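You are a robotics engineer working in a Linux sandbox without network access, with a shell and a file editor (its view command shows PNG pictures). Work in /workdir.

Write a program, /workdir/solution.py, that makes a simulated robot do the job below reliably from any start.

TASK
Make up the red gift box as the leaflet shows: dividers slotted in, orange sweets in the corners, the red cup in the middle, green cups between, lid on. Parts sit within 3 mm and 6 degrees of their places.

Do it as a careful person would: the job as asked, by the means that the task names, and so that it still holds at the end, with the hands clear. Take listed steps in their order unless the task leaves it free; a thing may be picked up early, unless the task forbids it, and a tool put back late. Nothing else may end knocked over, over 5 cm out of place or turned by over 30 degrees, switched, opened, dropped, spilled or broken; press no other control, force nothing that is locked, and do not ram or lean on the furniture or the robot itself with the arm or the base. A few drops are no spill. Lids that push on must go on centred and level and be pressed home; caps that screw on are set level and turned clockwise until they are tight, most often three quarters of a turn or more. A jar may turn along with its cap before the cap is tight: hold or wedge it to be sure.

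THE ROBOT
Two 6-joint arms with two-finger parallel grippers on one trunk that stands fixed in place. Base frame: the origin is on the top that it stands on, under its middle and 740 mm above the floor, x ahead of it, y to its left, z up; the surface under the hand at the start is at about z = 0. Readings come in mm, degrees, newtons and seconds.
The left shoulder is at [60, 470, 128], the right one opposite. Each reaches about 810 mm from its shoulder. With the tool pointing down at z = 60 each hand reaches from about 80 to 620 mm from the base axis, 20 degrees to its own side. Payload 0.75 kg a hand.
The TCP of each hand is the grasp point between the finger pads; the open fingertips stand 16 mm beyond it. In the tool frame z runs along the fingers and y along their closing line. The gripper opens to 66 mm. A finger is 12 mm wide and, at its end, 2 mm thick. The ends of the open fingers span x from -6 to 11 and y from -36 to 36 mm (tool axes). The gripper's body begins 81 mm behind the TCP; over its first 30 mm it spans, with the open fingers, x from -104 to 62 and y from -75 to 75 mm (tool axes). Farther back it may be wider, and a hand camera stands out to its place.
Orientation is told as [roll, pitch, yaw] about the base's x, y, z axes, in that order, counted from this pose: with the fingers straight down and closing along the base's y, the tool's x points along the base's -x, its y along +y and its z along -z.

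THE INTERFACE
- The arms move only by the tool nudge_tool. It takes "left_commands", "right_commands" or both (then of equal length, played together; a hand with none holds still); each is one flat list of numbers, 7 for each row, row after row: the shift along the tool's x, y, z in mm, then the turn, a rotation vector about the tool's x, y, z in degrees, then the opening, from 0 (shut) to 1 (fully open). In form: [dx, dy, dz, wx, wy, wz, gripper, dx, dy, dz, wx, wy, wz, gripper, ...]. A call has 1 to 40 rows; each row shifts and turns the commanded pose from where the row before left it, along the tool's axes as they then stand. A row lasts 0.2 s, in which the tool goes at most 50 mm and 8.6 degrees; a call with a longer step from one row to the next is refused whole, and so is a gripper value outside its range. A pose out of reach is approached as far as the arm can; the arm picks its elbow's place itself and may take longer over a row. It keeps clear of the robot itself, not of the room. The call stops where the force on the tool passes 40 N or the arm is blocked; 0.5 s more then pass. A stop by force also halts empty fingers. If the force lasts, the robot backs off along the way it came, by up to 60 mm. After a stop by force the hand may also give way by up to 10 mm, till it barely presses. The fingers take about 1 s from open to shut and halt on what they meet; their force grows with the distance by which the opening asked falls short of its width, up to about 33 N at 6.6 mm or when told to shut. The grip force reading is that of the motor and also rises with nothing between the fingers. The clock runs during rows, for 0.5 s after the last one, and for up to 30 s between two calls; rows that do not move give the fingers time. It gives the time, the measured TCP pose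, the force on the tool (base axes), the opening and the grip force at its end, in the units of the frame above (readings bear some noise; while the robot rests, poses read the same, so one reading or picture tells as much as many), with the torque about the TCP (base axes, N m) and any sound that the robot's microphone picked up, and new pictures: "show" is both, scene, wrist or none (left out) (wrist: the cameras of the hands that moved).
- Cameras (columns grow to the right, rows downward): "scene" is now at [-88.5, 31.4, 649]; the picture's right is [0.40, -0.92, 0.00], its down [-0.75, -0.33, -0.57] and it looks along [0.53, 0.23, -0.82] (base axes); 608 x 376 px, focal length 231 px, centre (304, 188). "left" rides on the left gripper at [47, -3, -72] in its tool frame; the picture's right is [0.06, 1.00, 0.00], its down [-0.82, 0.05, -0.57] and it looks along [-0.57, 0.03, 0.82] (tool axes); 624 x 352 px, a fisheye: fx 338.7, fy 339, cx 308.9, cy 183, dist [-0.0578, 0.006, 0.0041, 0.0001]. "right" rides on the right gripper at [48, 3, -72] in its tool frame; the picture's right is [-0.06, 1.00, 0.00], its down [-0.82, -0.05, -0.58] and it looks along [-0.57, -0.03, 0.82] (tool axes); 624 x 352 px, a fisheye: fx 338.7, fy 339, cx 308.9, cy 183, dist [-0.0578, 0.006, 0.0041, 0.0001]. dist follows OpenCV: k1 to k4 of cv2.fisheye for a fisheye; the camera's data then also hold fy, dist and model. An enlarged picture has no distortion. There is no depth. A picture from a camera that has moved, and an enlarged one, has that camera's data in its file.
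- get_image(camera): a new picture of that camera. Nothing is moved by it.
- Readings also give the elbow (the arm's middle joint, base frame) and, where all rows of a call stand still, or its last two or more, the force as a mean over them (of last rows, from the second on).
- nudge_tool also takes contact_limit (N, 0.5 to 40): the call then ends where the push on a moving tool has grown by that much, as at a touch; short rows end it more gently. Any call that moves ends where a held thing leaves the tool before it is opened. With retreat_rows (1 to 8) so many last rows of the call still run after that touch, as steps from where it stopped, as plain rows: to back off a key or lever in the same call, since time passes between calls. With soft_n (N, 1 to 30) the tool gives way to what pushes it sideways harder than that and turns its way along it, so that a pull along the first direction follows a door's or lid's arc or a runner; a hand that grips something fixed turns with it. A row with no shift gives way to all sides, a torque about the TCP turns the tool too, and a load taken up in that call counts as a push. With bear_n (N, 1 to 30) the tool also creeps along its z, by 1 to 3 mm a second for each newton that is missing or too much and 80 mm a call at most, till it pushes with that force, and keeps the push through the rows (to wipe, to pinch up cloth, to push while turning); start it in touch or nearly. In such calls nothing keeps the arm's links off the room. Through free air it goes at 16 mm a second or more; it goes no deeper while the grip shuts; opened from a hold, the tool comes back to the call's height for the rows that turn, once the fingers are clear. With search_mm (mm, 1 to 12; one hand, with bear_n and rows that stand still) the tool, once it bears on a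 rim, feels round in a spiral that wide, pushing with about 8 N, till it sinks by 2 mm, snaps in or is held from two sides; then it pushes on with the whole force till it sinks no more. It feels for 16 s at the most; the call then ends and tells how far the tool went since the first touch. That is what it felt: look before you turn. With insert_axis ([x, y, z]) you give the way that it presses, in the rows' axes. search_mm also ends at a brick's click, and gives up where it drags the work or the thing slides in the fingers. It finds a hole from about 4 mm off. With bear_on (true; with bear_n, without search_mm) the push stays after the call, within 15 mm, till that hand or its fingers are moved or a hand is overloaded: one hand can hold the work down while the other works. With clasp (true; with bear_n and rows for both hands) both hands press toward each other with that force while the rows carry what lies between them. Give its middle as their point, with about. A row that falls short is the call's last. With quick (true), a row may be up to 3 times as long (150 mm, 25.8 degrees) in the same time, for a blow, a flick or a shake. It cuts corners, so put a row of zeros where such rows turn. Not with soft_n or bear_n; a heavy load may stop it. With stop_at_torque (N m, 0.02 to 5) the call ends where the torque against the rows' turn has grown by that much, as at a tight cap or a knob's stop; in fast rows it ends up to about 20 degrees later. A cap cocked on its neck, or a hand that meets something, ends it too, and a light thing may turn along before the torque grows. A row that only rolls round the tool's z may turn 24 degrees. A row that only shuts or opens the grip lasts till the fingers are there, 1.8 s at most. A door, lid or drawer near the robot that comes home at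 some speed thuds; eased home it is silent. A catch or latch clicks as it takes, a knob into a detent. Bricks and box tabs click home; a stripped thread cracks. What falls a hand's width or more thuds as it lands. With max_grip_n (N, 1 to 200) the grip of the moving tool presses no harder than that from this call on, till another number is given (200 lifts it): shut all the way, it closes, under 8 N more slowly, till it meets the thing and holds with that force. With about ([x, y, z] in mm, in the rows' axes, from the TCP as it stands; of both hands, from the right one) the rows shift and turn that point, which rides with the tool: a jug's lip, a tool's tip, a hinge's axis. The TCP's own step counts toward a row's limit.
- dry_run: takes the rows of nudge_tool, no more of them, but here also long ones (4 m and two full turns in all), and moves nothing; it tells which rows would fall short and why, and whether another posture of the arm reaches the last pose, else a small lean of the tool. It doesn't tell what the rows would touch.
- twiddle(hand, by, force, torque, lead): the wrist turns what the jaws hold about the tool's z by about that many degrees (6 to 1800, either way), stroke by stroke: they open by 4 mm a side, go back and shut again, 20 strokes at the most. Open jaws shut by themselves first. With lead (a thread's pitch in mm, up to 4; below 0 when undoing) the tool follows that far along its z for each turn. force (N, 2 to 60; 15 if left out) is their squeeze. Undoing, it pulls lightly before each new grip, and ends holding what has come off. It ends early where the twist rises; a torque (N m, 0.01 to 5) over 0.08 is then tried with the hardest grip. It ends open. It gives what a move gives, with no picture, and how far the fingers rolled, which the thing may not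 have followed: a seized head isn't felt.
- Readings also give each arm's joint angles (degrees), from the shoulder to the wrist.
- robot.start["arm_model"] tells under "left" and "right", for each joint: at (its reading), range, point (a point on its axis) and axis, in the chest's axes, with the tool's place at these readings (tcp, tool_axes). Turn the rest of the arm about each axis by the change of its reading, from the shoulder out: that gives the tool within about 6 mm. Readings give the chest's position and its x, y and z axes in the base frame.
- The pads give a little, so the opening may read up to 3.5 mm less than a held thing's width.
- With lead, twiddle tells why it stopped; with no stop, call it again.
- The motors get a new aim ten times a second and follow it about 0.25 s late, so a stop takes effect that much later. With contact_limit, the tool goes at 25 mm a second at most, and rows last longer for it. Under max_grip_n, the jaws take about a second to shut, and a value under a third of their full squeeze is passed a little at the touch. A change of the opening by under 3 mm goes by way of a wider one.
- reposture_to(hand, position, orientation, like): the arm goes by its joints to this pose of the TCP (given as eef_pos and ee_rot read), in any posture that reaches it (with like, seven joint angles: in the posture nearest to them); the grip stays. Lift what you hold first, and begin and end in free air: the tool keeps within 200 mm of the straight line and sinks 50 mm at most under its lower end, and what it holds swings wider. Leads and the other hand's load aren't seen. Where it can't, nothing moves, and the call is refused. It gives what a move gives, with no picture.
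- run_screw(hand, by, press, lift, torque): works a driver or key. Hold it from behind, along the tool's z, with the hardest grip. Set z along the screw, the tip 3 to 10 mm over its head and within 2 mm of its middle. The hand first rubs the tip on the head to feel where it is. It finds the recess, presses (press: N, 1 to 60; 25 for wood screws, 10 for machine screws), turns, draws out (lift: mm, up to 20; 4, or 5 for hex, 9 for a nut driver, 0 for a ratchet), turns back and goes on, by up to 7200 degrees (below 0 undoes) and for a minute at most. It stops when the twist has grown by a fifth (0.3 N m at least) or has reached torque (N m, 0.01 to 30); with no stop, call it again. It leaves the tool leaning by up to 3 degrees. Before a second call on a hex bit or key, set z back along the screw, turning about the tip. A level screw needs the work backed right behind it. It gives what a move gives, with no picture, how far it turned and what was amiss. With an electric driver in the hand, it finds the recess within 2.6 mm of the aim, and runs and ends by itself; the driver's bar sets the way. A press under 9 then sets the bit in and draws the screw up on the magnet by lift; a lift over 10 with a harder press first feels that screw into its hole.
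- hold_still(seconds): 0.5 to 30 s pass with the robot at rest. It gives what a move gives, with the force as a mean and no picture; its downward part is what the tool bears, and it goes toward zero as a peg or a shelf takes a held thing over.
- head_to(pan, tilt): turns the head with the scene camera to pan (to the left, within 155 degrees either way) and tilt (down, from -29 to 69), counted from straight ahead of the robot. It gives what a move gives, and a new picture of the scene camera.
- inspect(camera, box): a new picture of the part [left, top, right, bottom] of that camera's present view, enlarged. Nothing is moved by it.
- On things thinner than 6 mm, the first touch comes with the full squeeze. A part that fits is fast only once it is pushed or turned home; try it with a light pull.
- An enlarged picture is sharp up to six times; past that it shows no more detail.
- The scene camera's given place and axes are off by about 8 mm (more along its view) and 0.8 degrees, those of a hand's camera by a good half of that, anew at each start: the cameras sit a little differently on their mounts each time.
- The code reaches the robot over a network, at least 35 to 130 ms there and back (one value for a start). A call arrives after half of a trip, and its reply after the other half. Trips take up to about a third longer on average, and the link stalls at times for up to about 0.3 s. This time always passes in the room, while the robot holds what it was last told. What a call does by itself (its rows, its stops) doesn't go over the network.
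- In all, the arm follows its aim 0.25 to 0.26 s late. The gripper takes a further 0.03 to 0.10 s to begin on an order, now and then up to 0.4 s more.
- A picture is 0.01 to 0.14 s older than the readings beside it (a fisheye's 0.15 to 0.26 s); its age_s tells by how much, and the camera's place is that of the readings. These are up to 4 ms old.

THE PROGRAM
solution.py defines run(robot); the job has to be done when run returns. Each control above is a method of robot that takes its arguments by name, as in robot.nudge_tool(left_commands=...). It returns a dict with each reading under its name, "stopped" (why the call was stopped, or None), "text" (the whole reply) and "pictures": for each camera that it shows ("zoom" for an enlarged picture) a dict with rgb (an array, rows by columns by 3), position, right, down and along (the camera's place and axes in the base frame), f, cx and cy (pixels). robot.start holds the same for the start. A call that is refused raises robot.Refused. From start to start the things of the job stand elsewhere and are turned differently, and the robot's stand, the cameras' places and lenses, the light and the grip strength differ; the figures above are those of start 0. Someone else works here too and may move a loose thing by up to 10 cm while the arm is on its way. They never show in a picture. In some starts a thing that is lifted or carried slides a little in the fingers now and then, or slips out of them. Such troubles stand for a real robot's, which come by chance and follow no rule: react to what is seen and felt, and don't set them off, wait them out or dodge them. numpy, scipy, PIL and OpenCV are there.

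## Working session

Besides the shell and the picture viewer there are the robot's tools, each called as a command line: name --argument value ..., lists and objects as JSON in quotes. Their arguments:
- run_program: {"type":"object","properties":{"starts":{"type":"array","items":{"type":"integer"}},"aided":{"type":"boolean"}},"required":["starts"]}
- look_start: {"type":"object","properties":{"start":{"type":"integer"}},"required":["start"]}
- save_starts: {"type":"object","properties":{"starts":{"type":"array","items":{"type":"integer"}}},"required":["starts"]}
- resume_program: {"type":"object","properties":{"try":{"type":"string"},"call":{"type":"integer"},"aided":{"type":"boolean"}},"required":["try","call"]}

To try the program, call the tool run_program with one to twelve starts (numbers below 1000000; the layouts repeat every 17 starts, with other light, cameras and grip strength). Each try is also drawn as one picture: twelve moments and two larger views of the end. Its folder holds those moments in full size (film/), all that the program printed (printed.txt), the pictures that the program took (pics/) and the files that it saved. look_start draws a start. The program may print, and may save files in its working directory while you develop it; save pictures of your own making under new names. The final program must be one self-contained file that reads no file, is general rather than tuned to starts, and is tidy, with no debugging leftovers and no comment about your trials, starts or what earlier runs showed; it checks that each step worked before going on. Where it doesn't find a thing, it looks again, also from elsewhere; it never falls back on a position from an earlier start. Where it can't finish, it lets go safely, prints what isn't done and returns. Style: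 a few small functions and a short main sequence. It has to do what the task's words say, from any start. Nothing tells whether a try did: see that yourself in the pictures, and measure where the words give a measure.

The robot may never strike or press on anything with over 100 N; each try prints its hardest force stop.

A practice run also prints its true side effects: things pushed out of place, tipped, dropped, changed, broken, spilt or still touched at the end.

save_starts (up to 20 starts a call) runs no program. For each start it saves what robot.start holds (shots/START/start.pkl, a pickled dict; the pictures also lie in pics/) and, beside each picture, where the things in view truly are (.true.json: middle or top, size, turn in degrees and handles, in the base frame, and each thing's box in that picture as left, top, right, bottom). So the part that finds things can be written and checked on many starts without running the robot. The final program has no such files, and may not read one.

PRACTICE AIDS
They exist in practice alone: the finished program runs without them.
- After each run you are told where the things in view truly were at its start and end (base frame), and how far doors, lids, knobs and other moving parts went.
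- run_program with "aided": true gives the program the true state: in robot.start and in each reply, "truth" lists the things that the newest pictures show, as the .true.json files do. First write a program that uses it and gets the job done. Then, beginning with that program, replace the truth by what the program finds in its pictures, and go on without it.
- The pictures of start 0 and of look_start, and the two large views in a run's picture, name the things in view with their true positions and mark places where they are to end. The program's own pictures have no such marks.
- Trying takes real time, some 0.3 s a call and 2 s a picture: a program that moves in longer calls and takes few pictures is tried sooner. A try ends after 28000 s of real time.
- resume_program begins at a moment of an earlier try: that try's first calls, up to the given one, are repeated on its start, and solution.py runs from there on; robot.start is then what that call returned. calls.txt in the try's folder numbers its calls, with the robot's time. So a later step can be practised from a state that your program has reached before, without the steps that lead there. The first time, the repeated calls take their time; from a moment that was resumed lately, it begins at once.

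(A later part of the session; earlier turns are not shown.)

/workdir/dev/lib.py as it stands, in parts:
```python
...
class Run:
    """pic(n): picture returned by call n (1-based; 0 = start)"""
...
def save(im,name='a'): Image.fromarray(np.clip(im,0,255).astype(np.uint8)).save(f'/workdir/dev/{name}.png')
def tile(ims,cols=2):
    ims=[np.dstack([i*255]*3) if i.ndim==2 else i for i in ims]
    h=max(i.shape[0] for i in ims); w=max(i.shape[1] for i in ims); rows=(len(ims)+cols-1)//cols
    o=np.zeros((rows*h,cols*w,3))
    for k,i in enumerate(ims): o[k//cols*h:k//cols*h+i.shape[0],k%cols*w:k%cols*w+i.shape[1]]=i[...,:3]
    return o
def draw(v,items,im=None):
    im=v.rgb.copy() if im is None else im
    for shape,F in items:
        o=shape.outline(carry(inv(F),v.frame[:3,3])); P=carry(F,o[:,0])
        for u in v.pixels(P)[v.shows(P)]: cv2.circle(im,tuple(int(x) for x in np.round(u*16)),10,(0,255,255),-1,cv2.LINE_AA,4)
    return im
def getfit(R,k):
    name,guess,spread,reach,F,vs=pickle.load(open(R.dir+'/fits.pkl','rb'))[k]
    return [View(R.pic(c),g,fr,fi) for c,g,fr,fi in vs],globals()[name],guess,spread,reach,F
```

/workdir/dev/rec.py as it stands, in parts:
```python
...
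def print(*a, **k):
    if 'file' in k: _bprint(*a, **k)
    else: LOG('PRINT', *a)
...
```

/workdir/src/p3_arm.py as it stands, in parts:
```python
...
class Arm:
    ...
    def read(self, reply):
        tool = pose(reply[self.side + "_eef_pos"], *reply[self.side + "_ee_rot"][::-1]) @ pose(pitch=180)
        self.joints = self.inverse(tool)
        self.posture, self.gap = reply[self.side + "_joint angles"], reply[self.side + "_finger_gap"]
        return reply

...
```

```bash
cd /workdir && cat > dev/grips.py <<'E'
import re,glob,sys
for f in sorted(glob.glob(f'/workdir/runs/{sys.argv[1]}*/log.txt')):
    L=[l for l in open(f).read().split('\n') if 'NOTE' not in l]; o={'orange':[], 'cup':[]}
    for i,l in enumerate(L):
        if ' grip ' in l and float(l.split()[-1])>25:
            fl=[x for x in L[:i] if 'fit#' in x][-1]; st=L[i-1]
            num=lambda s:[float(x) for x in re.findall(r'-?\d+\.?\d*',s)]
            n=num(st); tip=n[4]+n[7]; fz=num(fl.split(' at ')[1]); k='orange' if 'orange' in fl else 'cup'
            tz=fz[5]-(19 if k=='orange' else 16) if len(fz)>5 else float('nan')
            o[k].append('%s h%.1f(%+.1f) g%s%s'%(l.split()[2][0],tip-fz[2],fz[2]-tz,l.split()[-1],'!' if any('left the tool' in x for x in L[i+1:i+3]) else ''))
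    print(f[14:25],*o['orange'],sep='|'); print('   ',*o['cup'][:6],sep='|')
E
python3 dev/grips.py 018; cat > dev/t12.py <<'E'
exec(open('/workdir/dev/lib.py').read())
ims=[]
for r,k in (('018_start17',229),('018_start29',324),('018_start30',350),('018_start17',340)):
    vs,sh,g,sp,re,F=getfit(Run(r),k); ims+=[draw(vs[0],[(sh,F)])[:250,160:460],sh.tone(vs[0])[:250,160:460]*.6]
save(tile(ims,4))
E
python3 dev/t12.py
```

```text
018_start17|l h24.9(+nan) g35.7|l h23.2(+1.5) g36.0|r h23.6(+0.2) g32.6!
   |r h23.5(+nan) g40.1|l h25.1(+nan) g40.9|l h24.5(+1.3) g40.0|r h23.4(-3.1) g40.0|l h24.7(+1.8) g40.6|r h23.2(-6.3) g40.6
018_start19|l h23.0(+4.9) g32.4!|l h23.7(+6.3) g35.3|r h23.1(-4.0) g35.4|l h23.5(+5.0) g35.7|r h23.4(+2.1) g32.1!|r h23.8(+2.4) g32.3!|r h23.2(+2.4) g32.2!
   |r h24.7(-1.4) g40.8|r h24.2(-0.6) g40.1|l h24.2(+2.1) g40.6|r h23.7(-1.4) g40.4|l h24.1(+2.6) g40.3|r h24.2(-0.9) g40.0
018_start29|r h22.9(+1.0) g35.0|r h23.2(-1.1) g35.8|r h23.8(-9.1) g40.4|r h28.0(-3.8) g35.8|r h24.8(+3.1) g32.5!|r h24.4(+3.2) g32.3!|r h24.1(+3.0) g32.9!
   |r h24.5(-1.3) g40.1|r h23.4(-0.6) g41.1|r h23.8(-0.7) g40.2|r h23.6(-1.6) g40.9|l h23.6(-2.7) g40.7
018_start30|l h22.8(+3.7) g34.9|r h23.8(-5.4) g35.8|r h23.9(-3.4) g35.4|r h24.2(-4.6) g35.2|r h23.4(-5.9) g35.7|r h23.7(-5.0) g34.5!
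   |r h24.5(-4.2) g40.9|l h23.2(+nan) g40.5|r h23.3(-4.0) g40.4|r h25.9(-6.5) g40.4|r h24.4(-4.4) g40.1|r h25.6(-7.0) g39.9
```

View /workdir/dev/a.png

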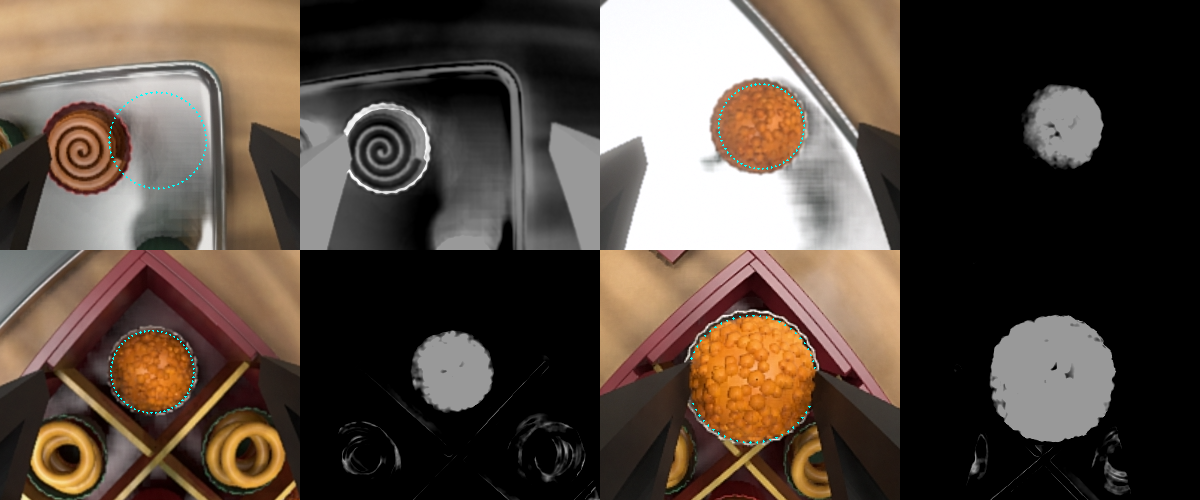

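```bash
cd /workdir && ls && cat build.sh && cat src/p1_geometry.py src/p2_vision.py
```

```text
build.sh
dev
pics
runs
shots
solution.py
src
start0
#!/bin/bash
# usage: build.sh [extra files...]  (dev build: sources + extras); no extras = final build
cd /workdir; cat src/p*.py "$@" > solution.py && python3 - <<'P'
import ast, builtins, symtable
src=open('solution.py').read(); g={}; exec(compile(src,'solution.py','exec'),g)
def walk(t):
    for s in t.get_symbols():
        if t.get_name()!="top" and s.is_global() and s.is_referenced() and s.get_name() not in g and not hasattr(builtins,s.get_name()): print('UNDEFINED',s.get_name(),'in',t.get_name())
    for c in t.get_children(): walk(c)
walk(symtable.symtable(src,'s','exec')); print('built',src.count('\n'),'lines')
P
date
"""Make up the festival gift box in the leaflet's order: dividers, red cup, green cups, orange sweets, lid.

Things are located by fitting their outlines to the edges in the pictures. The box's rim is the common
reference that ties the scene camera and both hands together. Lengths are in mm and angles in degrees;
a pose is a 4 x 4 matrix.
"""
from collections import namedtuple

import cv2
import numpy as np
from numpy.linalg import inv, norm
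from scipy.optimize import least_squares
from scipy.spatial.transform import Rotation

BOX_HALF, LINING_HALF, RIM_Z, FLOOR_Z = 96.0, 87.15, 52.0, 6.0
GROOVE, GROOVE_MOUTH, CELL_PITCH = 29.5, 3.9, 59.0
DIVIDER_HALF = np.array([90.0, 1.5, 14.0])
RACK_Z = 22.0
LID_TOP_Z, WINDOW_HALF = 10.0, 70.0
CUP_RADIUS, CUP_FOOT_RADIUS, CUP_RIM_Z = 20.2, 17.0, 26.7
BALL_RADIUS, BALL_Z = 18.4, 20.0
FULL_GAP = 66.0
WOOD_COLOUR = np.array([1.0, 0.79, 0.55])


class Trouble(Exception):
    """A step did not work out."""


# ---------------------------------------------------------------- geometry

def pose(place=(0, 0, 0), yaw=0.0, pitch=0.0, roll=0.0):
    result = np.eye(4)
    result[:3, :3] = Rotation.from_euler("ZYX", [yaw, pitch, roll], degrees=True).as_matrix()
    result[:3, 3] = place
    return result


def twist(six):
    """The pose made of a shift and a rotation vector."""
    result = np.eye(4)
    result[:3, :3] = cv2.Rodrigues(np.radians(six[3:]))[0]
    result[:3, 3] = six[:3]
    return result


def untwist(frame):
    return np.r_[frame[:3, 3], Rotation.from_matrix(frame[:3, :3]).as_rotvec(degrees=True)]


def carry(frame, points):
    return np.asarray(points, float) @ frame[:3, :3].T + frame[:3, 3]


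def raised(frame, height):
    return pose((0, 0, height)) @ frame


def yaw_of(frame):
    return np.degrees(np.arctan2(frame[1, 0], frame[0, 0]))


def wrap(angle, period=360.0):
    return (angle + period / 2) % period - period / 2


def unit(vectors):
    return vectors / (norm(vectors, axis=-1, keepdims=True) + 1e-9)


def ramp(values, zero, one):
    return np.clip((values - zero) / (one - zero), 0, 1)


def grid(*axes):
    return np.stack(np.meshgrid(*axes, indexing="ij"), -1).astype(float)


# ---------------------------------------------------------------- pictures

def sample(image, pixels):
    pixels = pixels.astype(np.float32)
    return cv2.remap(image, pixels[..., 0], pixels[..., 1], cv2.INTER_LINEAR, borderMode=cv2.BORDER_REPLICATE)


def white_balance(picture):
    """The colour gains that give the wooden worktop its usual shade in this camera."""
    rgb = picture["rgb"].astype(np.float32)
    wood = rgb[(abs(cv2.cvtColor(rgb / 255, cv2.COLOR_RGB2HSV) - (31, 0.45, 0.7)) < (14, 0.2, 0.25)).all(-1)]
    return WOOD_COLOUR / np.median(wood / wood[:, :1], 0) if len(wood) > 5000 else np.ones(3)


class View:
    """A picture with its lens, its camera's pose and, for a hand camera, the fingers in front of it."""

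    def __init__(self, picture, gains=1.0, frame=None, fingers=None):
        self.rgb = (picture["rgb"] * gains).astype(np.float32)
        self.focal = np.array([picture["f"], picture.get("fy", picture["f"])])
        self.centre = np.array([picture["cx"], picture["cy"]]) - 0.5
        self.size = np.array(self.rgb.shape[1::-1])
        self.fisheye = [*picture["dist"][::-1], 1] if picture.get("model") == "fisheye" else None
        self.fingers = fingers
        self.frame = frame
        if frame is None:
            self.frame = pose(picture["position"])
            axes = np.column_stack([picture[name] for name in ("right", "down", "along")])
            self.frame[:3, :3] = Rotation.from_matrix(axes).as_matrix()
        hue, self.sat, self.val = cv2.split(
            cv2.cvtColor(cv2.GaussianBlur(self.rgb / 255, (0, 0), 0.7), cv2.COLOR_RGB2HSV))
        self.hue = wrap(hue - 90) + 90

    def pixels(self, points):
        local = (np.asarray(points, float) - self.frame[:3, 3]) @ self.frame[:3, :3]
        if self.fisheye is None:
            return local[..., :2] / np.maximum(local[..., 2:], 1) * self.focal + self.centre
        angle = np.arctan2(norm(local[..., :2], axis=-1, keepdims=True), local[..., 2:])
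        return unit(local[..., :2]) * angle * np.polyval(self.fisheye, angle ** 2) * self.focal + self.centre

    def read(self, tone, points):
        return sample(tone(self).astype(np.float32), self.pixels(points)[None])[0]

    def shows(self, points):
        """Which points lie inside the picture and not behind the camera's own fingers."""
        pixels = self.pixels(points)
        seen = ((pixels > 4) & (pixels < self.size - 5)).all(-1)
        if self.fingers is not None:
            hand, gap = self.fingers
            eye = self.frame[:3, 3]
            sight = eye + unit(points - eye)[..., None, :] * np.arange(30, 120, 3.0)[:, None]
            x, y, z = np.moveaxis(carry(inv(hand), sight), -1, 0)
            beside = abs(y) - gap / 2
            seen &= ~((z > -1) & (abs(x) < 6 + 0.38 * z) & (beside > 0.1 * z - 1) & (beside < 4 + 0.5 * z)).any(-1)
        return seen


def red_top(view):
    return ramp(abs(view.hue + 8), 28, 16) * ramp(view.sat, 0.08, 0.18) * view.val * 2


def gold(view):
    return (ramp(view.hue + 30 * view.sat, 50, 56) * ramp(view.hue, 29, 34) * ramp(view.hue, 80, 68)
            * ramp(view.sat, 0.1, 0.2))


def gold_top(view):
    return gold(view) * ramp(view.hue, 30, 46) * view.val * 2


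def shaded_gold(view):
    return gold_top(view) + ramp(view.hue, 10, 28) * ramp(view.hue, 80, 68) * ramp(view.sat, 0.1, 0.2) * view.val * 2


def black(view):
    return ramp(view.val, 0.5, 0.2) * ramp(view.sat * view.val, 0.2, 0.1)


def orange(view):
    return ramp(abs(view.hue - 24), 11, 8) * ramp(view.sat, 0.55, 0.68) * ramp(view.val, 0.3, 0.5)


def green(view):
    return ramp(abs(view.hue - 110), 60, 48) * ramp(view.sat, 0.12, 0.22) * ramp(view.val, 0.6, 0.45)


def deep_red(view):
    return ramp(abs(view.hue), 16, 10) * ramp(view.sat, 0.35, 0.55) * ramp(view.val, 0.6, 0.45)


def pastry(view):
    return ramp(abs(view.hue - 36), 7, 5) * ramp(view.sat, 0.45, 0.55) * ramp(view.val, 0.4, 0.5)


def brown(view):
    return ramp(abs(view.hue - 21), 8, 6) * ramp(view.sat, 0.4, 0.5)


def rich(view):
    return np.maximum(ramp(view.sat, 0.5, 0.6), green(view))


def green_rim(view):
    return 0.7 * green(view) + ramp(view.val, 0.8, 0.2)


def red_rim(view):
    return 0.7 * deep_red(view) + ramp(view.val, 0.8, 0.2)


# ---------------------------------------------------------------- outlines
# An outline is an array of samples in a thing's own frame: a point, the edge's direction and the way out.

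def edge(start, end, outward, step=4.0):
    start, along = np.array(start, float), np.subtract(end, start)
    count = max(1, int(norm(along) / step))
    points = start + along * ((np.arange(count) + 0.5) / count)[:, None]
    return np.stack(np.broadcast_arrays(points, unit(along), np.array(outward, float)), 1)


def four_sides(edges):
    return np.vstack([np.vstack(edges) @ pose(yaw=turn)[:3, :3].T for turn in (0, 90, 180, 270)])


def circle(middle, radius, axis=(0, 0, 1.0), count=60):
    first = unit(np.cross(axis, (1, 0.3, 0)))
    angles = np.linspace(0, 2 * np.pi, count, endpoint=False)[:, None]
    spokes = np.cos(angles) * first + np.sin(angles) * np.cross(axis, first)
    return np.stack([middle + radius * spokes, np.cross(axis, spokes), spokes], 1)


def box_outline(eye):
    edges = [edge((BOX_HALF, -92, RIM_Z), (BOX_HALF, 92, RIM_Z), (1, 0, 0))]
    edges += [edge((LINING_HALF, a, RIM_Z), (LINING_HALF, b, RIM_Z), (-1, 0, 0))
              for a, b in ((-83, -36), (-23, 23), (36, 83))]
    edges += [edge((88, groove + side * GROOVE_MOUTH, RIM_Z), (91, groove + side * GROOVE_MOUTH, RIM_Z),
                   (0, -side, 0), 1.0) for groove in (-GROOVE, GROOVE) for side in (-1, 1)]
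    return four_sides(edges)


def lid_outline(eye):
    return four_sides([edge((BOX_HALF, -92, LID_TOP_Z), (BOX_HALF, 92, LID_TOP_Z), (1, 0, 0)),
                       edge((WINDOW_HALF, -66, LID_TOP_Z), (WINDOW_HALF, 66, LID_TOP_Z), (-1, 0, 0))])


def crest_outline(eye):
    """A divider's narrow top face."""
    _, y, z = DIVIDER_HALF
    half = np.vstack([edge((-88, y, z), (88, y, z), (0, 1, 0)), edge((89, -1, z), (89, 1, z), (1, 0, 0), 0.4)])
    return np.vstack([half, half * (-1, -1, 1)])


def divider_outline(eye):
    """A divider's silhouette, less the stretch that the fingers cover."""
    x, y, z = DIVIDER_HALF
    half = np.vstack([edge((14, 0, z), (87, 0, z), (0, 0, 1)), edge((8, 0, -z), (87, 0, -z), (0, 0, -1)),
                      edge((x, 0, -11), (x, 0, 11), (1, 0, 0), 2)])
    outline = np.vstack([half, half * (-1, 1, 1)])
    outline[:, 0, 1] = -y * np.sign(eye[1] * ((eye - outline[:, 0]) * outline[:, 2]).sum(1))
    return outline


def cup_outline(eye):
    """The arcs of the rim and of the foot that stand against the background."""
    rim, foot = circle((0, 0, CUP_RIM_Z), CUP_RADIUS), circle((0, 0, 0), CUP_FOOT_RADIUS)
    wall = rim[:, 2] - (0, 0, (CUP_RADIUS - CUP_FOOT_RADIUS) / CUP_RIM_Z)
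    facing = ((eye - rim[:, 0]) * wall).sum(1) > 0
    return np.vstack([rim[~facing], foot[facing]])


def ball_outline(eye):
    sight = eye - (0, 0, BALL_Z)
    share = (BALL_RADIUS / norm(sight)) ** 2
    return circle((0, 0, BALL_Z) + share * sight, BALL_RADIUS * np.sqrt(1 - share), unit(sight))


def finger_outline(eye):
    finger = np.vstack([edge((4, 33.15, 0), (-4, 33.15, 0), (0, -1, 0), 1.3),
                        edge((6.3, 33.52, 3.6), (14.9, 35.92, 27), (0, -1, 0), 1.8),
                        edge((-5.7, 36.77, 3.6), (-10.5, 46.32, 27), (-1, 1, 0), 1.8)])
    return np.vstack([finger, finger * (1, -1, 1)])


# A footprint tells, for points of a thing's top view, where its colour has to be and where it must not.

def box_footprint(x, y):
    out = np.maximum(abs(x), abs(y))
    return abs(out - 90) < 4, abs(out - 102) < 4


def lid_footprint(x, y):
    out = np.maximum(abs(x), abs(y))
    return abs(out - 83) < 11, (abs(out - 102) < 4) | (abs(out - 60) < 8)


def divider_footprint(x, y):
    out = np.maximum((abs(x) - 88) / 4, abs(y))
    return out < 1.6, abs(out - 5) < 2


def sweet_footprint(x, y):
    return np.hypot(x, y) < 23, abs(np.hypot(x, y) - 38) < 4


Shape = namedtuple("Shape", "name tone outline colour footprint height yaws", defaults=[None] * 4)
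FINGERS = Shape("fingers", black, finger_outline)
BOX = Shape("box", red_top, box_outline, red_top, box_footprint, RIM_Z, range(-45, 45, 3))
LID = Shape("lid", red_top, lid_outline, red_top, lid_footprint, LID_TOP_Z, range(-45, 45, 3))
DIVIDER = Shape("divider", gold_top, crest_outline, gold_top, divider_footprint, 14, range(30, 150))
LIFTED_DIVIDER = Shape("divider", gold, divider_outline)
SLOTTED_DIVIDER = Shape("divider", shaded_gold, crest_outline)
ANY_SWEET = Shape("sweet", None, None, rich, sweet_footprint, 17, [0])
RED_CUP = Shape("red cup", red_rim, cup_outline)
GREEN_CUP = Shape("green cup", green_rim, cup_outline)
LADDU = Shape("orange sweet", orange, ball_outline)


# ---------------------------------------------------------------- fitting outlines to pictures

def drawn(view, frame, outline):
    """The outline's pixels and their outward normals."""
    pixels, ahead, outside = (view.pixels(carry(frame, outline[:, 0] + 0.5 * step))
                              for step in (0, outline[:, 1], outline[:, 2]))
    normals = unit(ahead - pixels)[:, ::-1] * (-1, 1)
    return pixels, normals * np.sign((normals * (outside - pixels)).sum(1))[:, None]


def slid(tone, pixels, normals, reach):
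    """The drawn outline, shifted, turned and scaled in the picture to where the tone steps most across it."""
    stride = 3.0 if reach > 30 else 1.5
    soft = cv2.GaussianBlur(tone, (0, 0), 0.6 * stride)
    steps = np.arange(-reach, reach + 1, stride)
    shifts = grid(steps, steps).reshape(-1, 1, 2)
    middle, best, top = pixels.mean(0), pixels, 0.0
    for turn, scale in grid(np.arange(-2, 3), np.arange(-1, 2)).reshape(-1, 2) * min(reach, 50) / 50:
        moved = (pixels - middle) @ pose(yaw=2.5 * turn)[:2, :2] * (1 + 0.06 * scale) + middle + shifts
        contrast = sample(soft, moved - stride * normals) - sample(soft, moved + stride * normals)
        scores = contrast.clip(-0.5, 0.5).mean(1) * (1 - 0.1 * ((moved - pixels) ** 2).sum(2).mean(1) / reach ** 2)
        if scores.max() > top:
            best, top = moved[scores.argmax()], scores.max()
    return best


def edges_near(view, tone, pixels, normals, reach):
    """Where the tone falls off along each normal, to a fraction of a pixel, and whether it clearly does."""
    offsets = np.arange(-reach - 4, reach + 4.1, 0.5)
    lines = pixels[:, None] + normals[:, None] * offsets[:, None]
    fall = cv2.filter2D(sample(tone, lines), -1, np.r_[np.ones(4), 0, -np.ones(4)][None] / 4)
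    at = (fall * np.exp(-0.5 * (offsets / reach) ** 2))[:, 8:-8].argmax(1) + 8
    rows = np.arange(len(pixels))
    colours = sample(view.rgb, lines)[rows[:, None], at[:, None] + np.arange(-5, 6)]
    colours -= colours[:, -2:].mean(1, keepdims=True)
    inner = colours[:, :2].mean(1, keepdims=True)
    inside = ((colours * inner).sum(2) / ((inner ** 2).sum(2) + 1)).clip(0, 1)
    distance = offsets[at] + (inside[:, 1:-1].sum(1) - 4.5) / 2
    return pixels + normals * distance[:, None], fall[rows, at] > 0.2


Fit = namedtuple("Fit", "frame share")


def fit(views, shape, guess, spread, reach=0):
    """The pose at which the shape's outline meets the views' edges, and the share of it that does.

    spread tells how far the guess may be off along and about its own axes, reach how many pixels to search.
    """
    tones = [shape.tone(view).astype(np.float32) for view in views]
    spread, change, share = np.array(spread, float), np.zeros(6), 0.0
    for search in (7, 5, 3, 2):
        frame, matches, count = guess @ twist(change * spread), [], 0
        for view, tone in zip(views, tones):
            outline = shape.outline(carry(inv(frame), view.frame[:3, 3]))
            outline = outline[view.shows(carry(frame, outline[:, 0]))]
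            if len(outline) > 8:
                pixels, normals = drawn(view, frame, outline)
                if reach and search == 7:
                    pixels = slid(tone, pixels, normals, reach)
                found, clear = edges_near(view, tone, pixels, normals, search)
                matches.append((view, outline[clear, 0], found[clear], normals[clear]))
                count += len(outline)
        if not matches:
            return Fit(guess, 0.0)

        def misses(trial):
            moved = guess @ twist(trial * spread)
            return np.concatenate([((view.pixels(carry(moved, points)) - found) * normals).sum(1)
                                   for view, points, found, normals in matches])

        for width in np.array([reach + 8 if search == 7 else 1, 2, 1, 1, 1]) * search / 3:
            miss = misses(change)
            slopes = np.column_stack([(misses(change + 1e-3 * step) - miss) / 1e-3 for step in np.eye(6)])
            weighted = slopes.T * 0.4 / (1 + (miss / width) ** 2)
            change = change - np.linalg.solve(weighted @ slopes + np.eye(6), weighted @ miss + change)
        share = (abs(misses(change)) < 1.3).sum() / count
    return Fit(guess @ twist(change * spread), share)

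def likely_places(views, shape, level, count):
    """The poses at this level where a top view of the worktop matches the shape's footprint best."""
    points = grid(np.arange(-60, 660, 2), np.arange(-520, 520, 2), [level + shape.height])[:, :, 0]
    top = np.zeros(points.shape[:2], np.float32)
    for view in views:
        top = np.where(view.shows(points), sample(shape.colour(view).astype(np.float32), view.pixels(points)), top)
    patch = grid(np.arange(-150, 151, 2), np.arange(-150, 151, 2), [0])[:, :, 0]
    scores, yaws = np.zeros_like(top), np.zeros_like(top)
    for yaw in shape.yaws:
        on, off = shape.footprint(*np.moveaxis(carry(pose(yaw=-yaw), patch)[..., :2], -1, 0))
        match = cv2.filter2D(top, -1, on / on.sum() - off / off.sum())
        yaws[match > scores] = yaw
        scores = np.maximum(scores, match)
    for _ in range(count):
        at = np.unravel_index(scores.argmax(), scores.shape)
        if scores[at] > 0.08:
            frame = pose((*points[at][:2], level), yaws[at])
            scores[(abs(carry(inv(frame), points)[..., :2]) < (150 if shape is DIVIDER else 28, 28)).all(-1)] = 0
            yield frame


def kind_of_sweet(view, frame):
    """Which sweet stands there, going by its mix of colours."""
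    disc = np.vstack([circle((0, 0, 17), radius, count=4 * radius)[:, 0] for radius in range(1, 24, 2)])

    def part(tone):
        return view.read(tone, carry(frame, disc)).mean()

    if part(green) > 0.02 and part(pastry) > 0.2:
        return GREEN_CUP
    if part(orange) > 0.38 and part(pastry) < 0.3:
        return LADDU
    return RED_CUP if part(deep_red) > 0.08 and part(brown) > 0.3 else None


def notches_up(view, divider):
    """Whether the divider's top face is broken where the notches are."""
    along = np.arange(-50, 51.0)
    crest = view.read(gold_top, carry(divider, grid(along, [0], DIVIDER_HALF[2:]).reshape(-1, 3)))
    return max(crest[abs(along - notch) < 6].min() for notch in (-GROOVE, GROOVE)) < 0.55 * np.median(crest)
```

```bash
cd /workdir && cat src/p3_arm.py src/p4_bench.py
```

```text
# ---------------------------------------------------------------- arms
# A hand's frame lies between the fingertips: z runs back up the fingers, y along their closing line and
# x away from the camera. With the fingers straight down and no yaw it is parallel to the base frame.

TIPS_IN_TOOL = pose((3, 0, 16), pitch=180)
SINKING_LEAD = np.array([0, -0.05, -0.3, 0, 0, 0])
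RISING_LEAD = np.array([0, -1.5, -0.9, 0, 0, 0])
HOP = np.array([0, -2.5, -1.2, 0, 0.9, 0])
TRAVEL_Z = 110.0


class Arm:
    """One arm, driven in joint space so that its joints' friction and its readings' errors can be offset."""

    def __init__(self, robot, side):
        self.robot, self.side = robot, side
        model = robot.start["arm_model"][side]
        chain = np.array([model["point"][1], model["point"][3], model["point"][5], model["tcp"]])
        self.shoulder = chain[0] + robot.start["chest position"]
        self.upper, self.fore, self.palm = norm(np.diff(chain, axis=0), axis=1)
        self.errors, self.sightings = np.zeros(9), []
        self.limits = np.delete(model["range"], 2, axis=0).T
        self.opening, self.lead = FULL_GAP, SINKING_LEAD
        self.read(robot.start)
        self.lens, self.gains = View(robot.start["pictures"][side]), white_balance(robot.start["pictures"][side])
        self.mount = inv(self.hand) @ self.lens.frame
        self.restart()

    def forward(self, joints):
        elbow = pose(self.shoulder, *joints[:2]) @ pose((self.upper, 0, 0), 0, *joints[2:4])
        return elbow @ pose((self.fore, 0, 0), 0, *joints[4:]) @ pose((self.palm, 0, 0), pitch=90)

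    def inverse(self, tool):
        wrist = carry(tool, (0, 0, -self.palm)) - self.shoulder
        bend = np.arccos(min(1, (wrist @ wrist - self.upper ** 2 - self.fore ** 2) / (2 * self.upper * self.fore)))
        lift = np.arcsin(unit(wrist)[2]) + np.arctan2(np.sin(bend), self.upper / self.fore + np.cos(bend))
        arm = np.degrees([np.arctan2(wrist[1], wrist[0]), -lift, bend])
        turn = inv(pose(yaw=arm[0], pitch=arm[1] + arm[2])) @ tool @ pose(pitch=-90)
        return np.r_[arm, Rotation.from_matrix(turn[:3, :3]).as_euler("XYX", degrees=True)]

    def hand_at(self, joints, errors):
        return pose(errors[6:]) @ self.forward(joints + errors[:6]) @ TIPS_IN_TOOL

    def joints_for(self, hand):
        return self.inverse(pose(-self.errors[6:]) @ hand @ inv(TIPS_IN_TOOL)) - self.errors[:6]

    def reaches(self, *hands):
        joints = np.array([self.joints_for(hand) for hand in hands])
        return ((joints > self.limits[0] + 4) & (joints < self.limits[1] - 4)).all() and joints[:, 2].min() > 22

    @property
    def hand(self):
        return self.hand_at(self.joints, self.errors)

    def read(self, reply):
        tool = pose(reply[self.side + "_eef_pos"], *reply[self.side + "_ee_rot"][::-1]) @ pose(pitch=180)
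        self.joints = self.inverse(tool)
        self.posture, self.gap = reply[self.side + "_joint angles"], reply[self.side + "_finger_gap"]
        return reply

    def restart(self):
        """Give the arm an absolute aim where it stands, from which the relative rows can be counted."""
        self.aim = self.joints + SINKING_LEAD
        tool = self.forward(self.aim) @ pose(pitch=180)
        angles = Rotation.from_matrix(tool[:3, :3]).as_euler("xyz", degrees=True)
        self.read(self.robot.reposture_to(hand=self.side, position=tool[:3, 3].tolist(),
                                          orientation=angles.tolist(), like=list(self.posture)))

    def play(self, path, **options):
        """Command these joint angles, one row each."""
        tools = [self.forward(joints) for joints in [self.aim, *path]]
        rows = [[*untwist(inv(a) @ b), self.opening / FULL_GAP] for a, b in zip(tools, tools[1:])]
        for first in range(0, len(rows), 40):
            commands = {self.side + "_commands": np.ravel(rows[first:first + 40]).tolist()}
            reply = self.read(self.robot.nudge_tool(**commands, **options))
            if reply["stopped"]:
                self.restart()
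                raise Trouble(f"the {self.side} arm stopped: {reply['stopped']}")
        self.aim = path[-1]

    def line(self, *hands, step=12.0):
        """Move the hand through these poses along straight lines."""
        path = []
        for start, end in zip([self.hand, *hands], hands):
            change = untwist(inv(start) @ end)
            count = int(max(norm(change[:3]) / step, norm(change[3:]) / 3)) + 1
            path += [self.joints_for(start @ twist(change * (row + 1) / count)) for row in range(count)]
        self.play(path + self.lead)

    def slide(self, height, lead, step):
        heights = np.linspace(0, height, int(abs(height) / step) + 2)[1:]
        self.play([lead + self.joints_for(raised(self.hand, rise)) for rise in heights])

    def lift(self, height):
        self.slide(height, np.where(RISING_LEAD, RISING_LEAD, self.aim - self.joints), 8)

    def sink(self, depth):
        self.slide(-depth, self.aim - self.joints, 4)

    def is_at(self, hand, within):
        miss = carry(pose(yaw=-yaw_of(hand)), (self.hand - hand)[:3, 3])
        return (abs(miss) < within).all() and abs(untwist(inv(hand) @ self.hand)[3:]).max() < 0.5 * within[1]

    def settle(self, hand, within, tries=14):
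        """Bring the hand there. Friction is only even while it sinks, so each correction begins with a hop."""
        self.line(hand, step=8)
        goal = self.joints_for(hand)
        for _ in range(tries):
            if self.is_at(hand, within):
                return
            self.play([goal + self.lead + HOP * share for share in (1, 1, 0.5, 0)])
            self.lead = (self.lead + 0.5 * (goal - self.joints)).clip(-1, 1)

    def swing(self, hand):
        """Go there by the joints. The wrist rolls at the end of the way that is farther from the worktop's edges."""
        goal, path = self.joints_for(hand) + SINKING_LEAD, [self.aim]
        roll_first = abs(self.hand[0, 3] - 270) < abs(hand[0, 3] - 270)
        extra = np.r_[np.zeros(5), (goal - self.aim)[5] - (goal - self.aim)[5].clip(-45, 45)]
        for joints in (self.aim + extra if roll_first else goal - extra, goal):
            tools = [self.forward(between) for between in np.linspace(path[-1], joints, 9)]
            steps = np.array([untwist(inv(a) @ b) for a, b in zip(tools, tools[1:])])
            count = int(8 * max(norm(steps[:, :3], axis=1).max() / 35, norm(steps[:, 3:], axis=1).max() / 8)) + 1
            path += list(np.linspace(path[-1], joints, count + 1)[1:])
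        self.lead = SINKING_LEAD
        self.play(path[1:] + [goal])

    def go(self, hand):
        """Rise clear of the work, cross over and come down to this pose."""
        if self.hand[2, 3] < TRAVEL_Z - 12:
            self.lift(TRAVEL_Z - self.hand[2, 3])
        self.swing(raised(hand, max(0, TRAVEL_Z - hand[2, 3])))
        if hand[2, 3] < TRAVEL_Z:
            self.line(hand, hand)

    def park(self):
        """Get out of the scene camera's and the other arm's way."""
        home = pose((300, self.shoulder[1] * 1.05, 230))
        if norm((self.hand - home)[:3, 3]) > 50:
            self.go(pose((260, self.shoulder[1] * 0.5, 200), yaw=-np.sign(self.shoulder[1]) * 45))
            self.swing(home)

    def grip(self, opening, force=200):
        self.opening = opening
        self.play([self.aim] * 3, max_grip_n=force)

    def view(self, point=None, radius=0.0):
        """A picture from the hand's camera, enlarged round a point if one is given."""
        if point is None:
            picture = self.robot.get_image(camera=self.side)["pictures"][self.side]
        else:
            whole = self.lens
            whole.frame = self.hand @ self.mount
            middle = whole.pixels(point)
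            half = min(radius * whole.focal[0] / norm(point - whole.frame[:3, 3]), whole.size[1] / 2)
            middle = middle.clip(half, whole.size - half)
            box = [int(value) for value in (*(middle - half), *(middle + half))]
            picture = self.robot.inspect(camera=self.side, box=box)["pictures"]["zoom"]
        return View(picture, self.gains, self.hand @ self.mount, (self.hand, self.gap))

    def find_fingers(self):
        """Work out where the camera sits from how it sees the open fingers."""
        view = self.view()
        view.fingers = None
        found = max((fit([view], FINGERS, self.hand @ pose((0.4 * depth, 0, -depth)), (8, 8, 8, 0.3, 0.3, 0.3), 40)
                     for depth in (-8, 0, 8)), key=lambda result: result.share)
        if found.share > 0.75:
            self.mount = inv(found.frame) @ view.frame
        return found.share > 0.75

    def learn(self, hand):
        """Refit the joints' and the shoulder's errors to all sightings so far, this true hand pose among them."""
        self.sightings.append((self.joints, inv(hand)))
        weights = np.r_[np.full(len(self.sightings) - 1, len(self.sightings) ** -0.5), 3]

        def misses(errors):
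            off = [weight * untwist(seen @ self.hand_at(joints, errors)) / (2, 2, 2, 0.5, 0.5, 0.5)
                   for weight, (joints, seen) in zip(weights, self.sightings)]
            return np.concatenate([*off, errors / (1.5, 1.5, 2, 3, 3, 3, 6, 6, 3)])

        self.errors = least_squares(misses, self.errors).x


# ---------------------------------------------------------------- the worktop

ON_TABLE = (8, 8, 0.01, 0.01, 0.01, 3)


def square(frame, half, z):
    return carry(frame, grid((-half, half), (-half, half), [z]).reshape(-1, 3))


class Bench:
    """Both arms, the scene camera and the box that they all refer to."""

    def __init__(self, robot):
        self.robot = robot
        self.arms = self.left, self.right = Arm(robot, "left"), Arm(robot, "right")
        self.correction, self.box = np.eye(4), None
        picture = robot.head_to(pan=0, tilt=62)["pictures"]["scene"]
        self.scene, self.gains = View(picture), white_balance(picture)

    def view(self, points):
        """The scene camera's picture, enlarged round these points."""
        pixels = self.scene.pixels(carry(inv(self.correction), points)).clip(0, self.scene.size)
        box = [int(value) for value in (*pixels.min(0), *pixels.max(0))]
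        view = View(self.robot.inspect(camera="scene", box=box)["pictures"]["zoom"], self.gains)
        view.frame = self.correction @ view.frame
        return view

    def survey(self):
        return [self.view(grid(xs, ys, [20]).reshape(-1, 3))
                for xs in ((-70, 260), (230, 640)) for ys in ((-500, 20), (-20, 500))]

    def find(self, shape, level=0.0, count=1, spread=ON_TABLE):
        views = self.survey()
        fits = [fit(views, shape, frame, spread, 8) for frame in likely_places(views, shape, level, count + 2)]
        return [found.frame for found in fits if found.share > 0.65][:count]

    def box_view(self):
        """A close view of the box, which also keeps its pose up to date."""
        view = self.view(square(self.box, 120, RIM_Z))
        found = fit([view], BOX, self.box, ON_TABLE, 12)
        if found.share > 0.3:
            self.box = found.frame
        return view

    def calibrate(self):
        """Find the box, level the scene camera on it and let each hand see it from several sides."""
        for arm in self.arms:
            arm.find_fingers()
            arm.park()
        loose = (15, 15, 10, 1, 1, 3)
        boxes = self.find(BOX, spread=loose)
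        if not boxes:
            raise Trouble("the box is not in sight")
        seen = fit([self.view(square(boxes[0], 120, RIM_Z))], BOX, boxes[0], loose, 8).frame
        self.box = pose((*seen[:2, 3], 0), yaw_of(seen))
        self.correction = self.box @ inv(seen)
        for arm in self.arms:
            heading = np.degrees(np.arctan2(*(self.box[:2, 3] - arm.shoulder[:2])[::-1]))
            for turn, back, pitch in ((0, 70, 0), (-100, 20, 10), (100, 20, 10), (0, 130, -30)):
                hand = pose(self.box[:3, 3], heading + turn) @ pose((-back, 0, 130), pitch=pitch)
                if arm.reaches(hand):
                    arm.go(hand)
                    self.sight(arm)
            arm.park()

    def sight(self, arm):
        """Tell the arm where its hand truly is, from how its camera sees the box."""
        found = fit([arm.view()], BOX, self.box, (20, 20, 15, 4, 4, 4), 25 if arm.sightings else 60)
        if found.share > 0.55:
            arm.learn(self.box @ inv(found.frame) @ arm.hand)
        return found.share > 0.55
```

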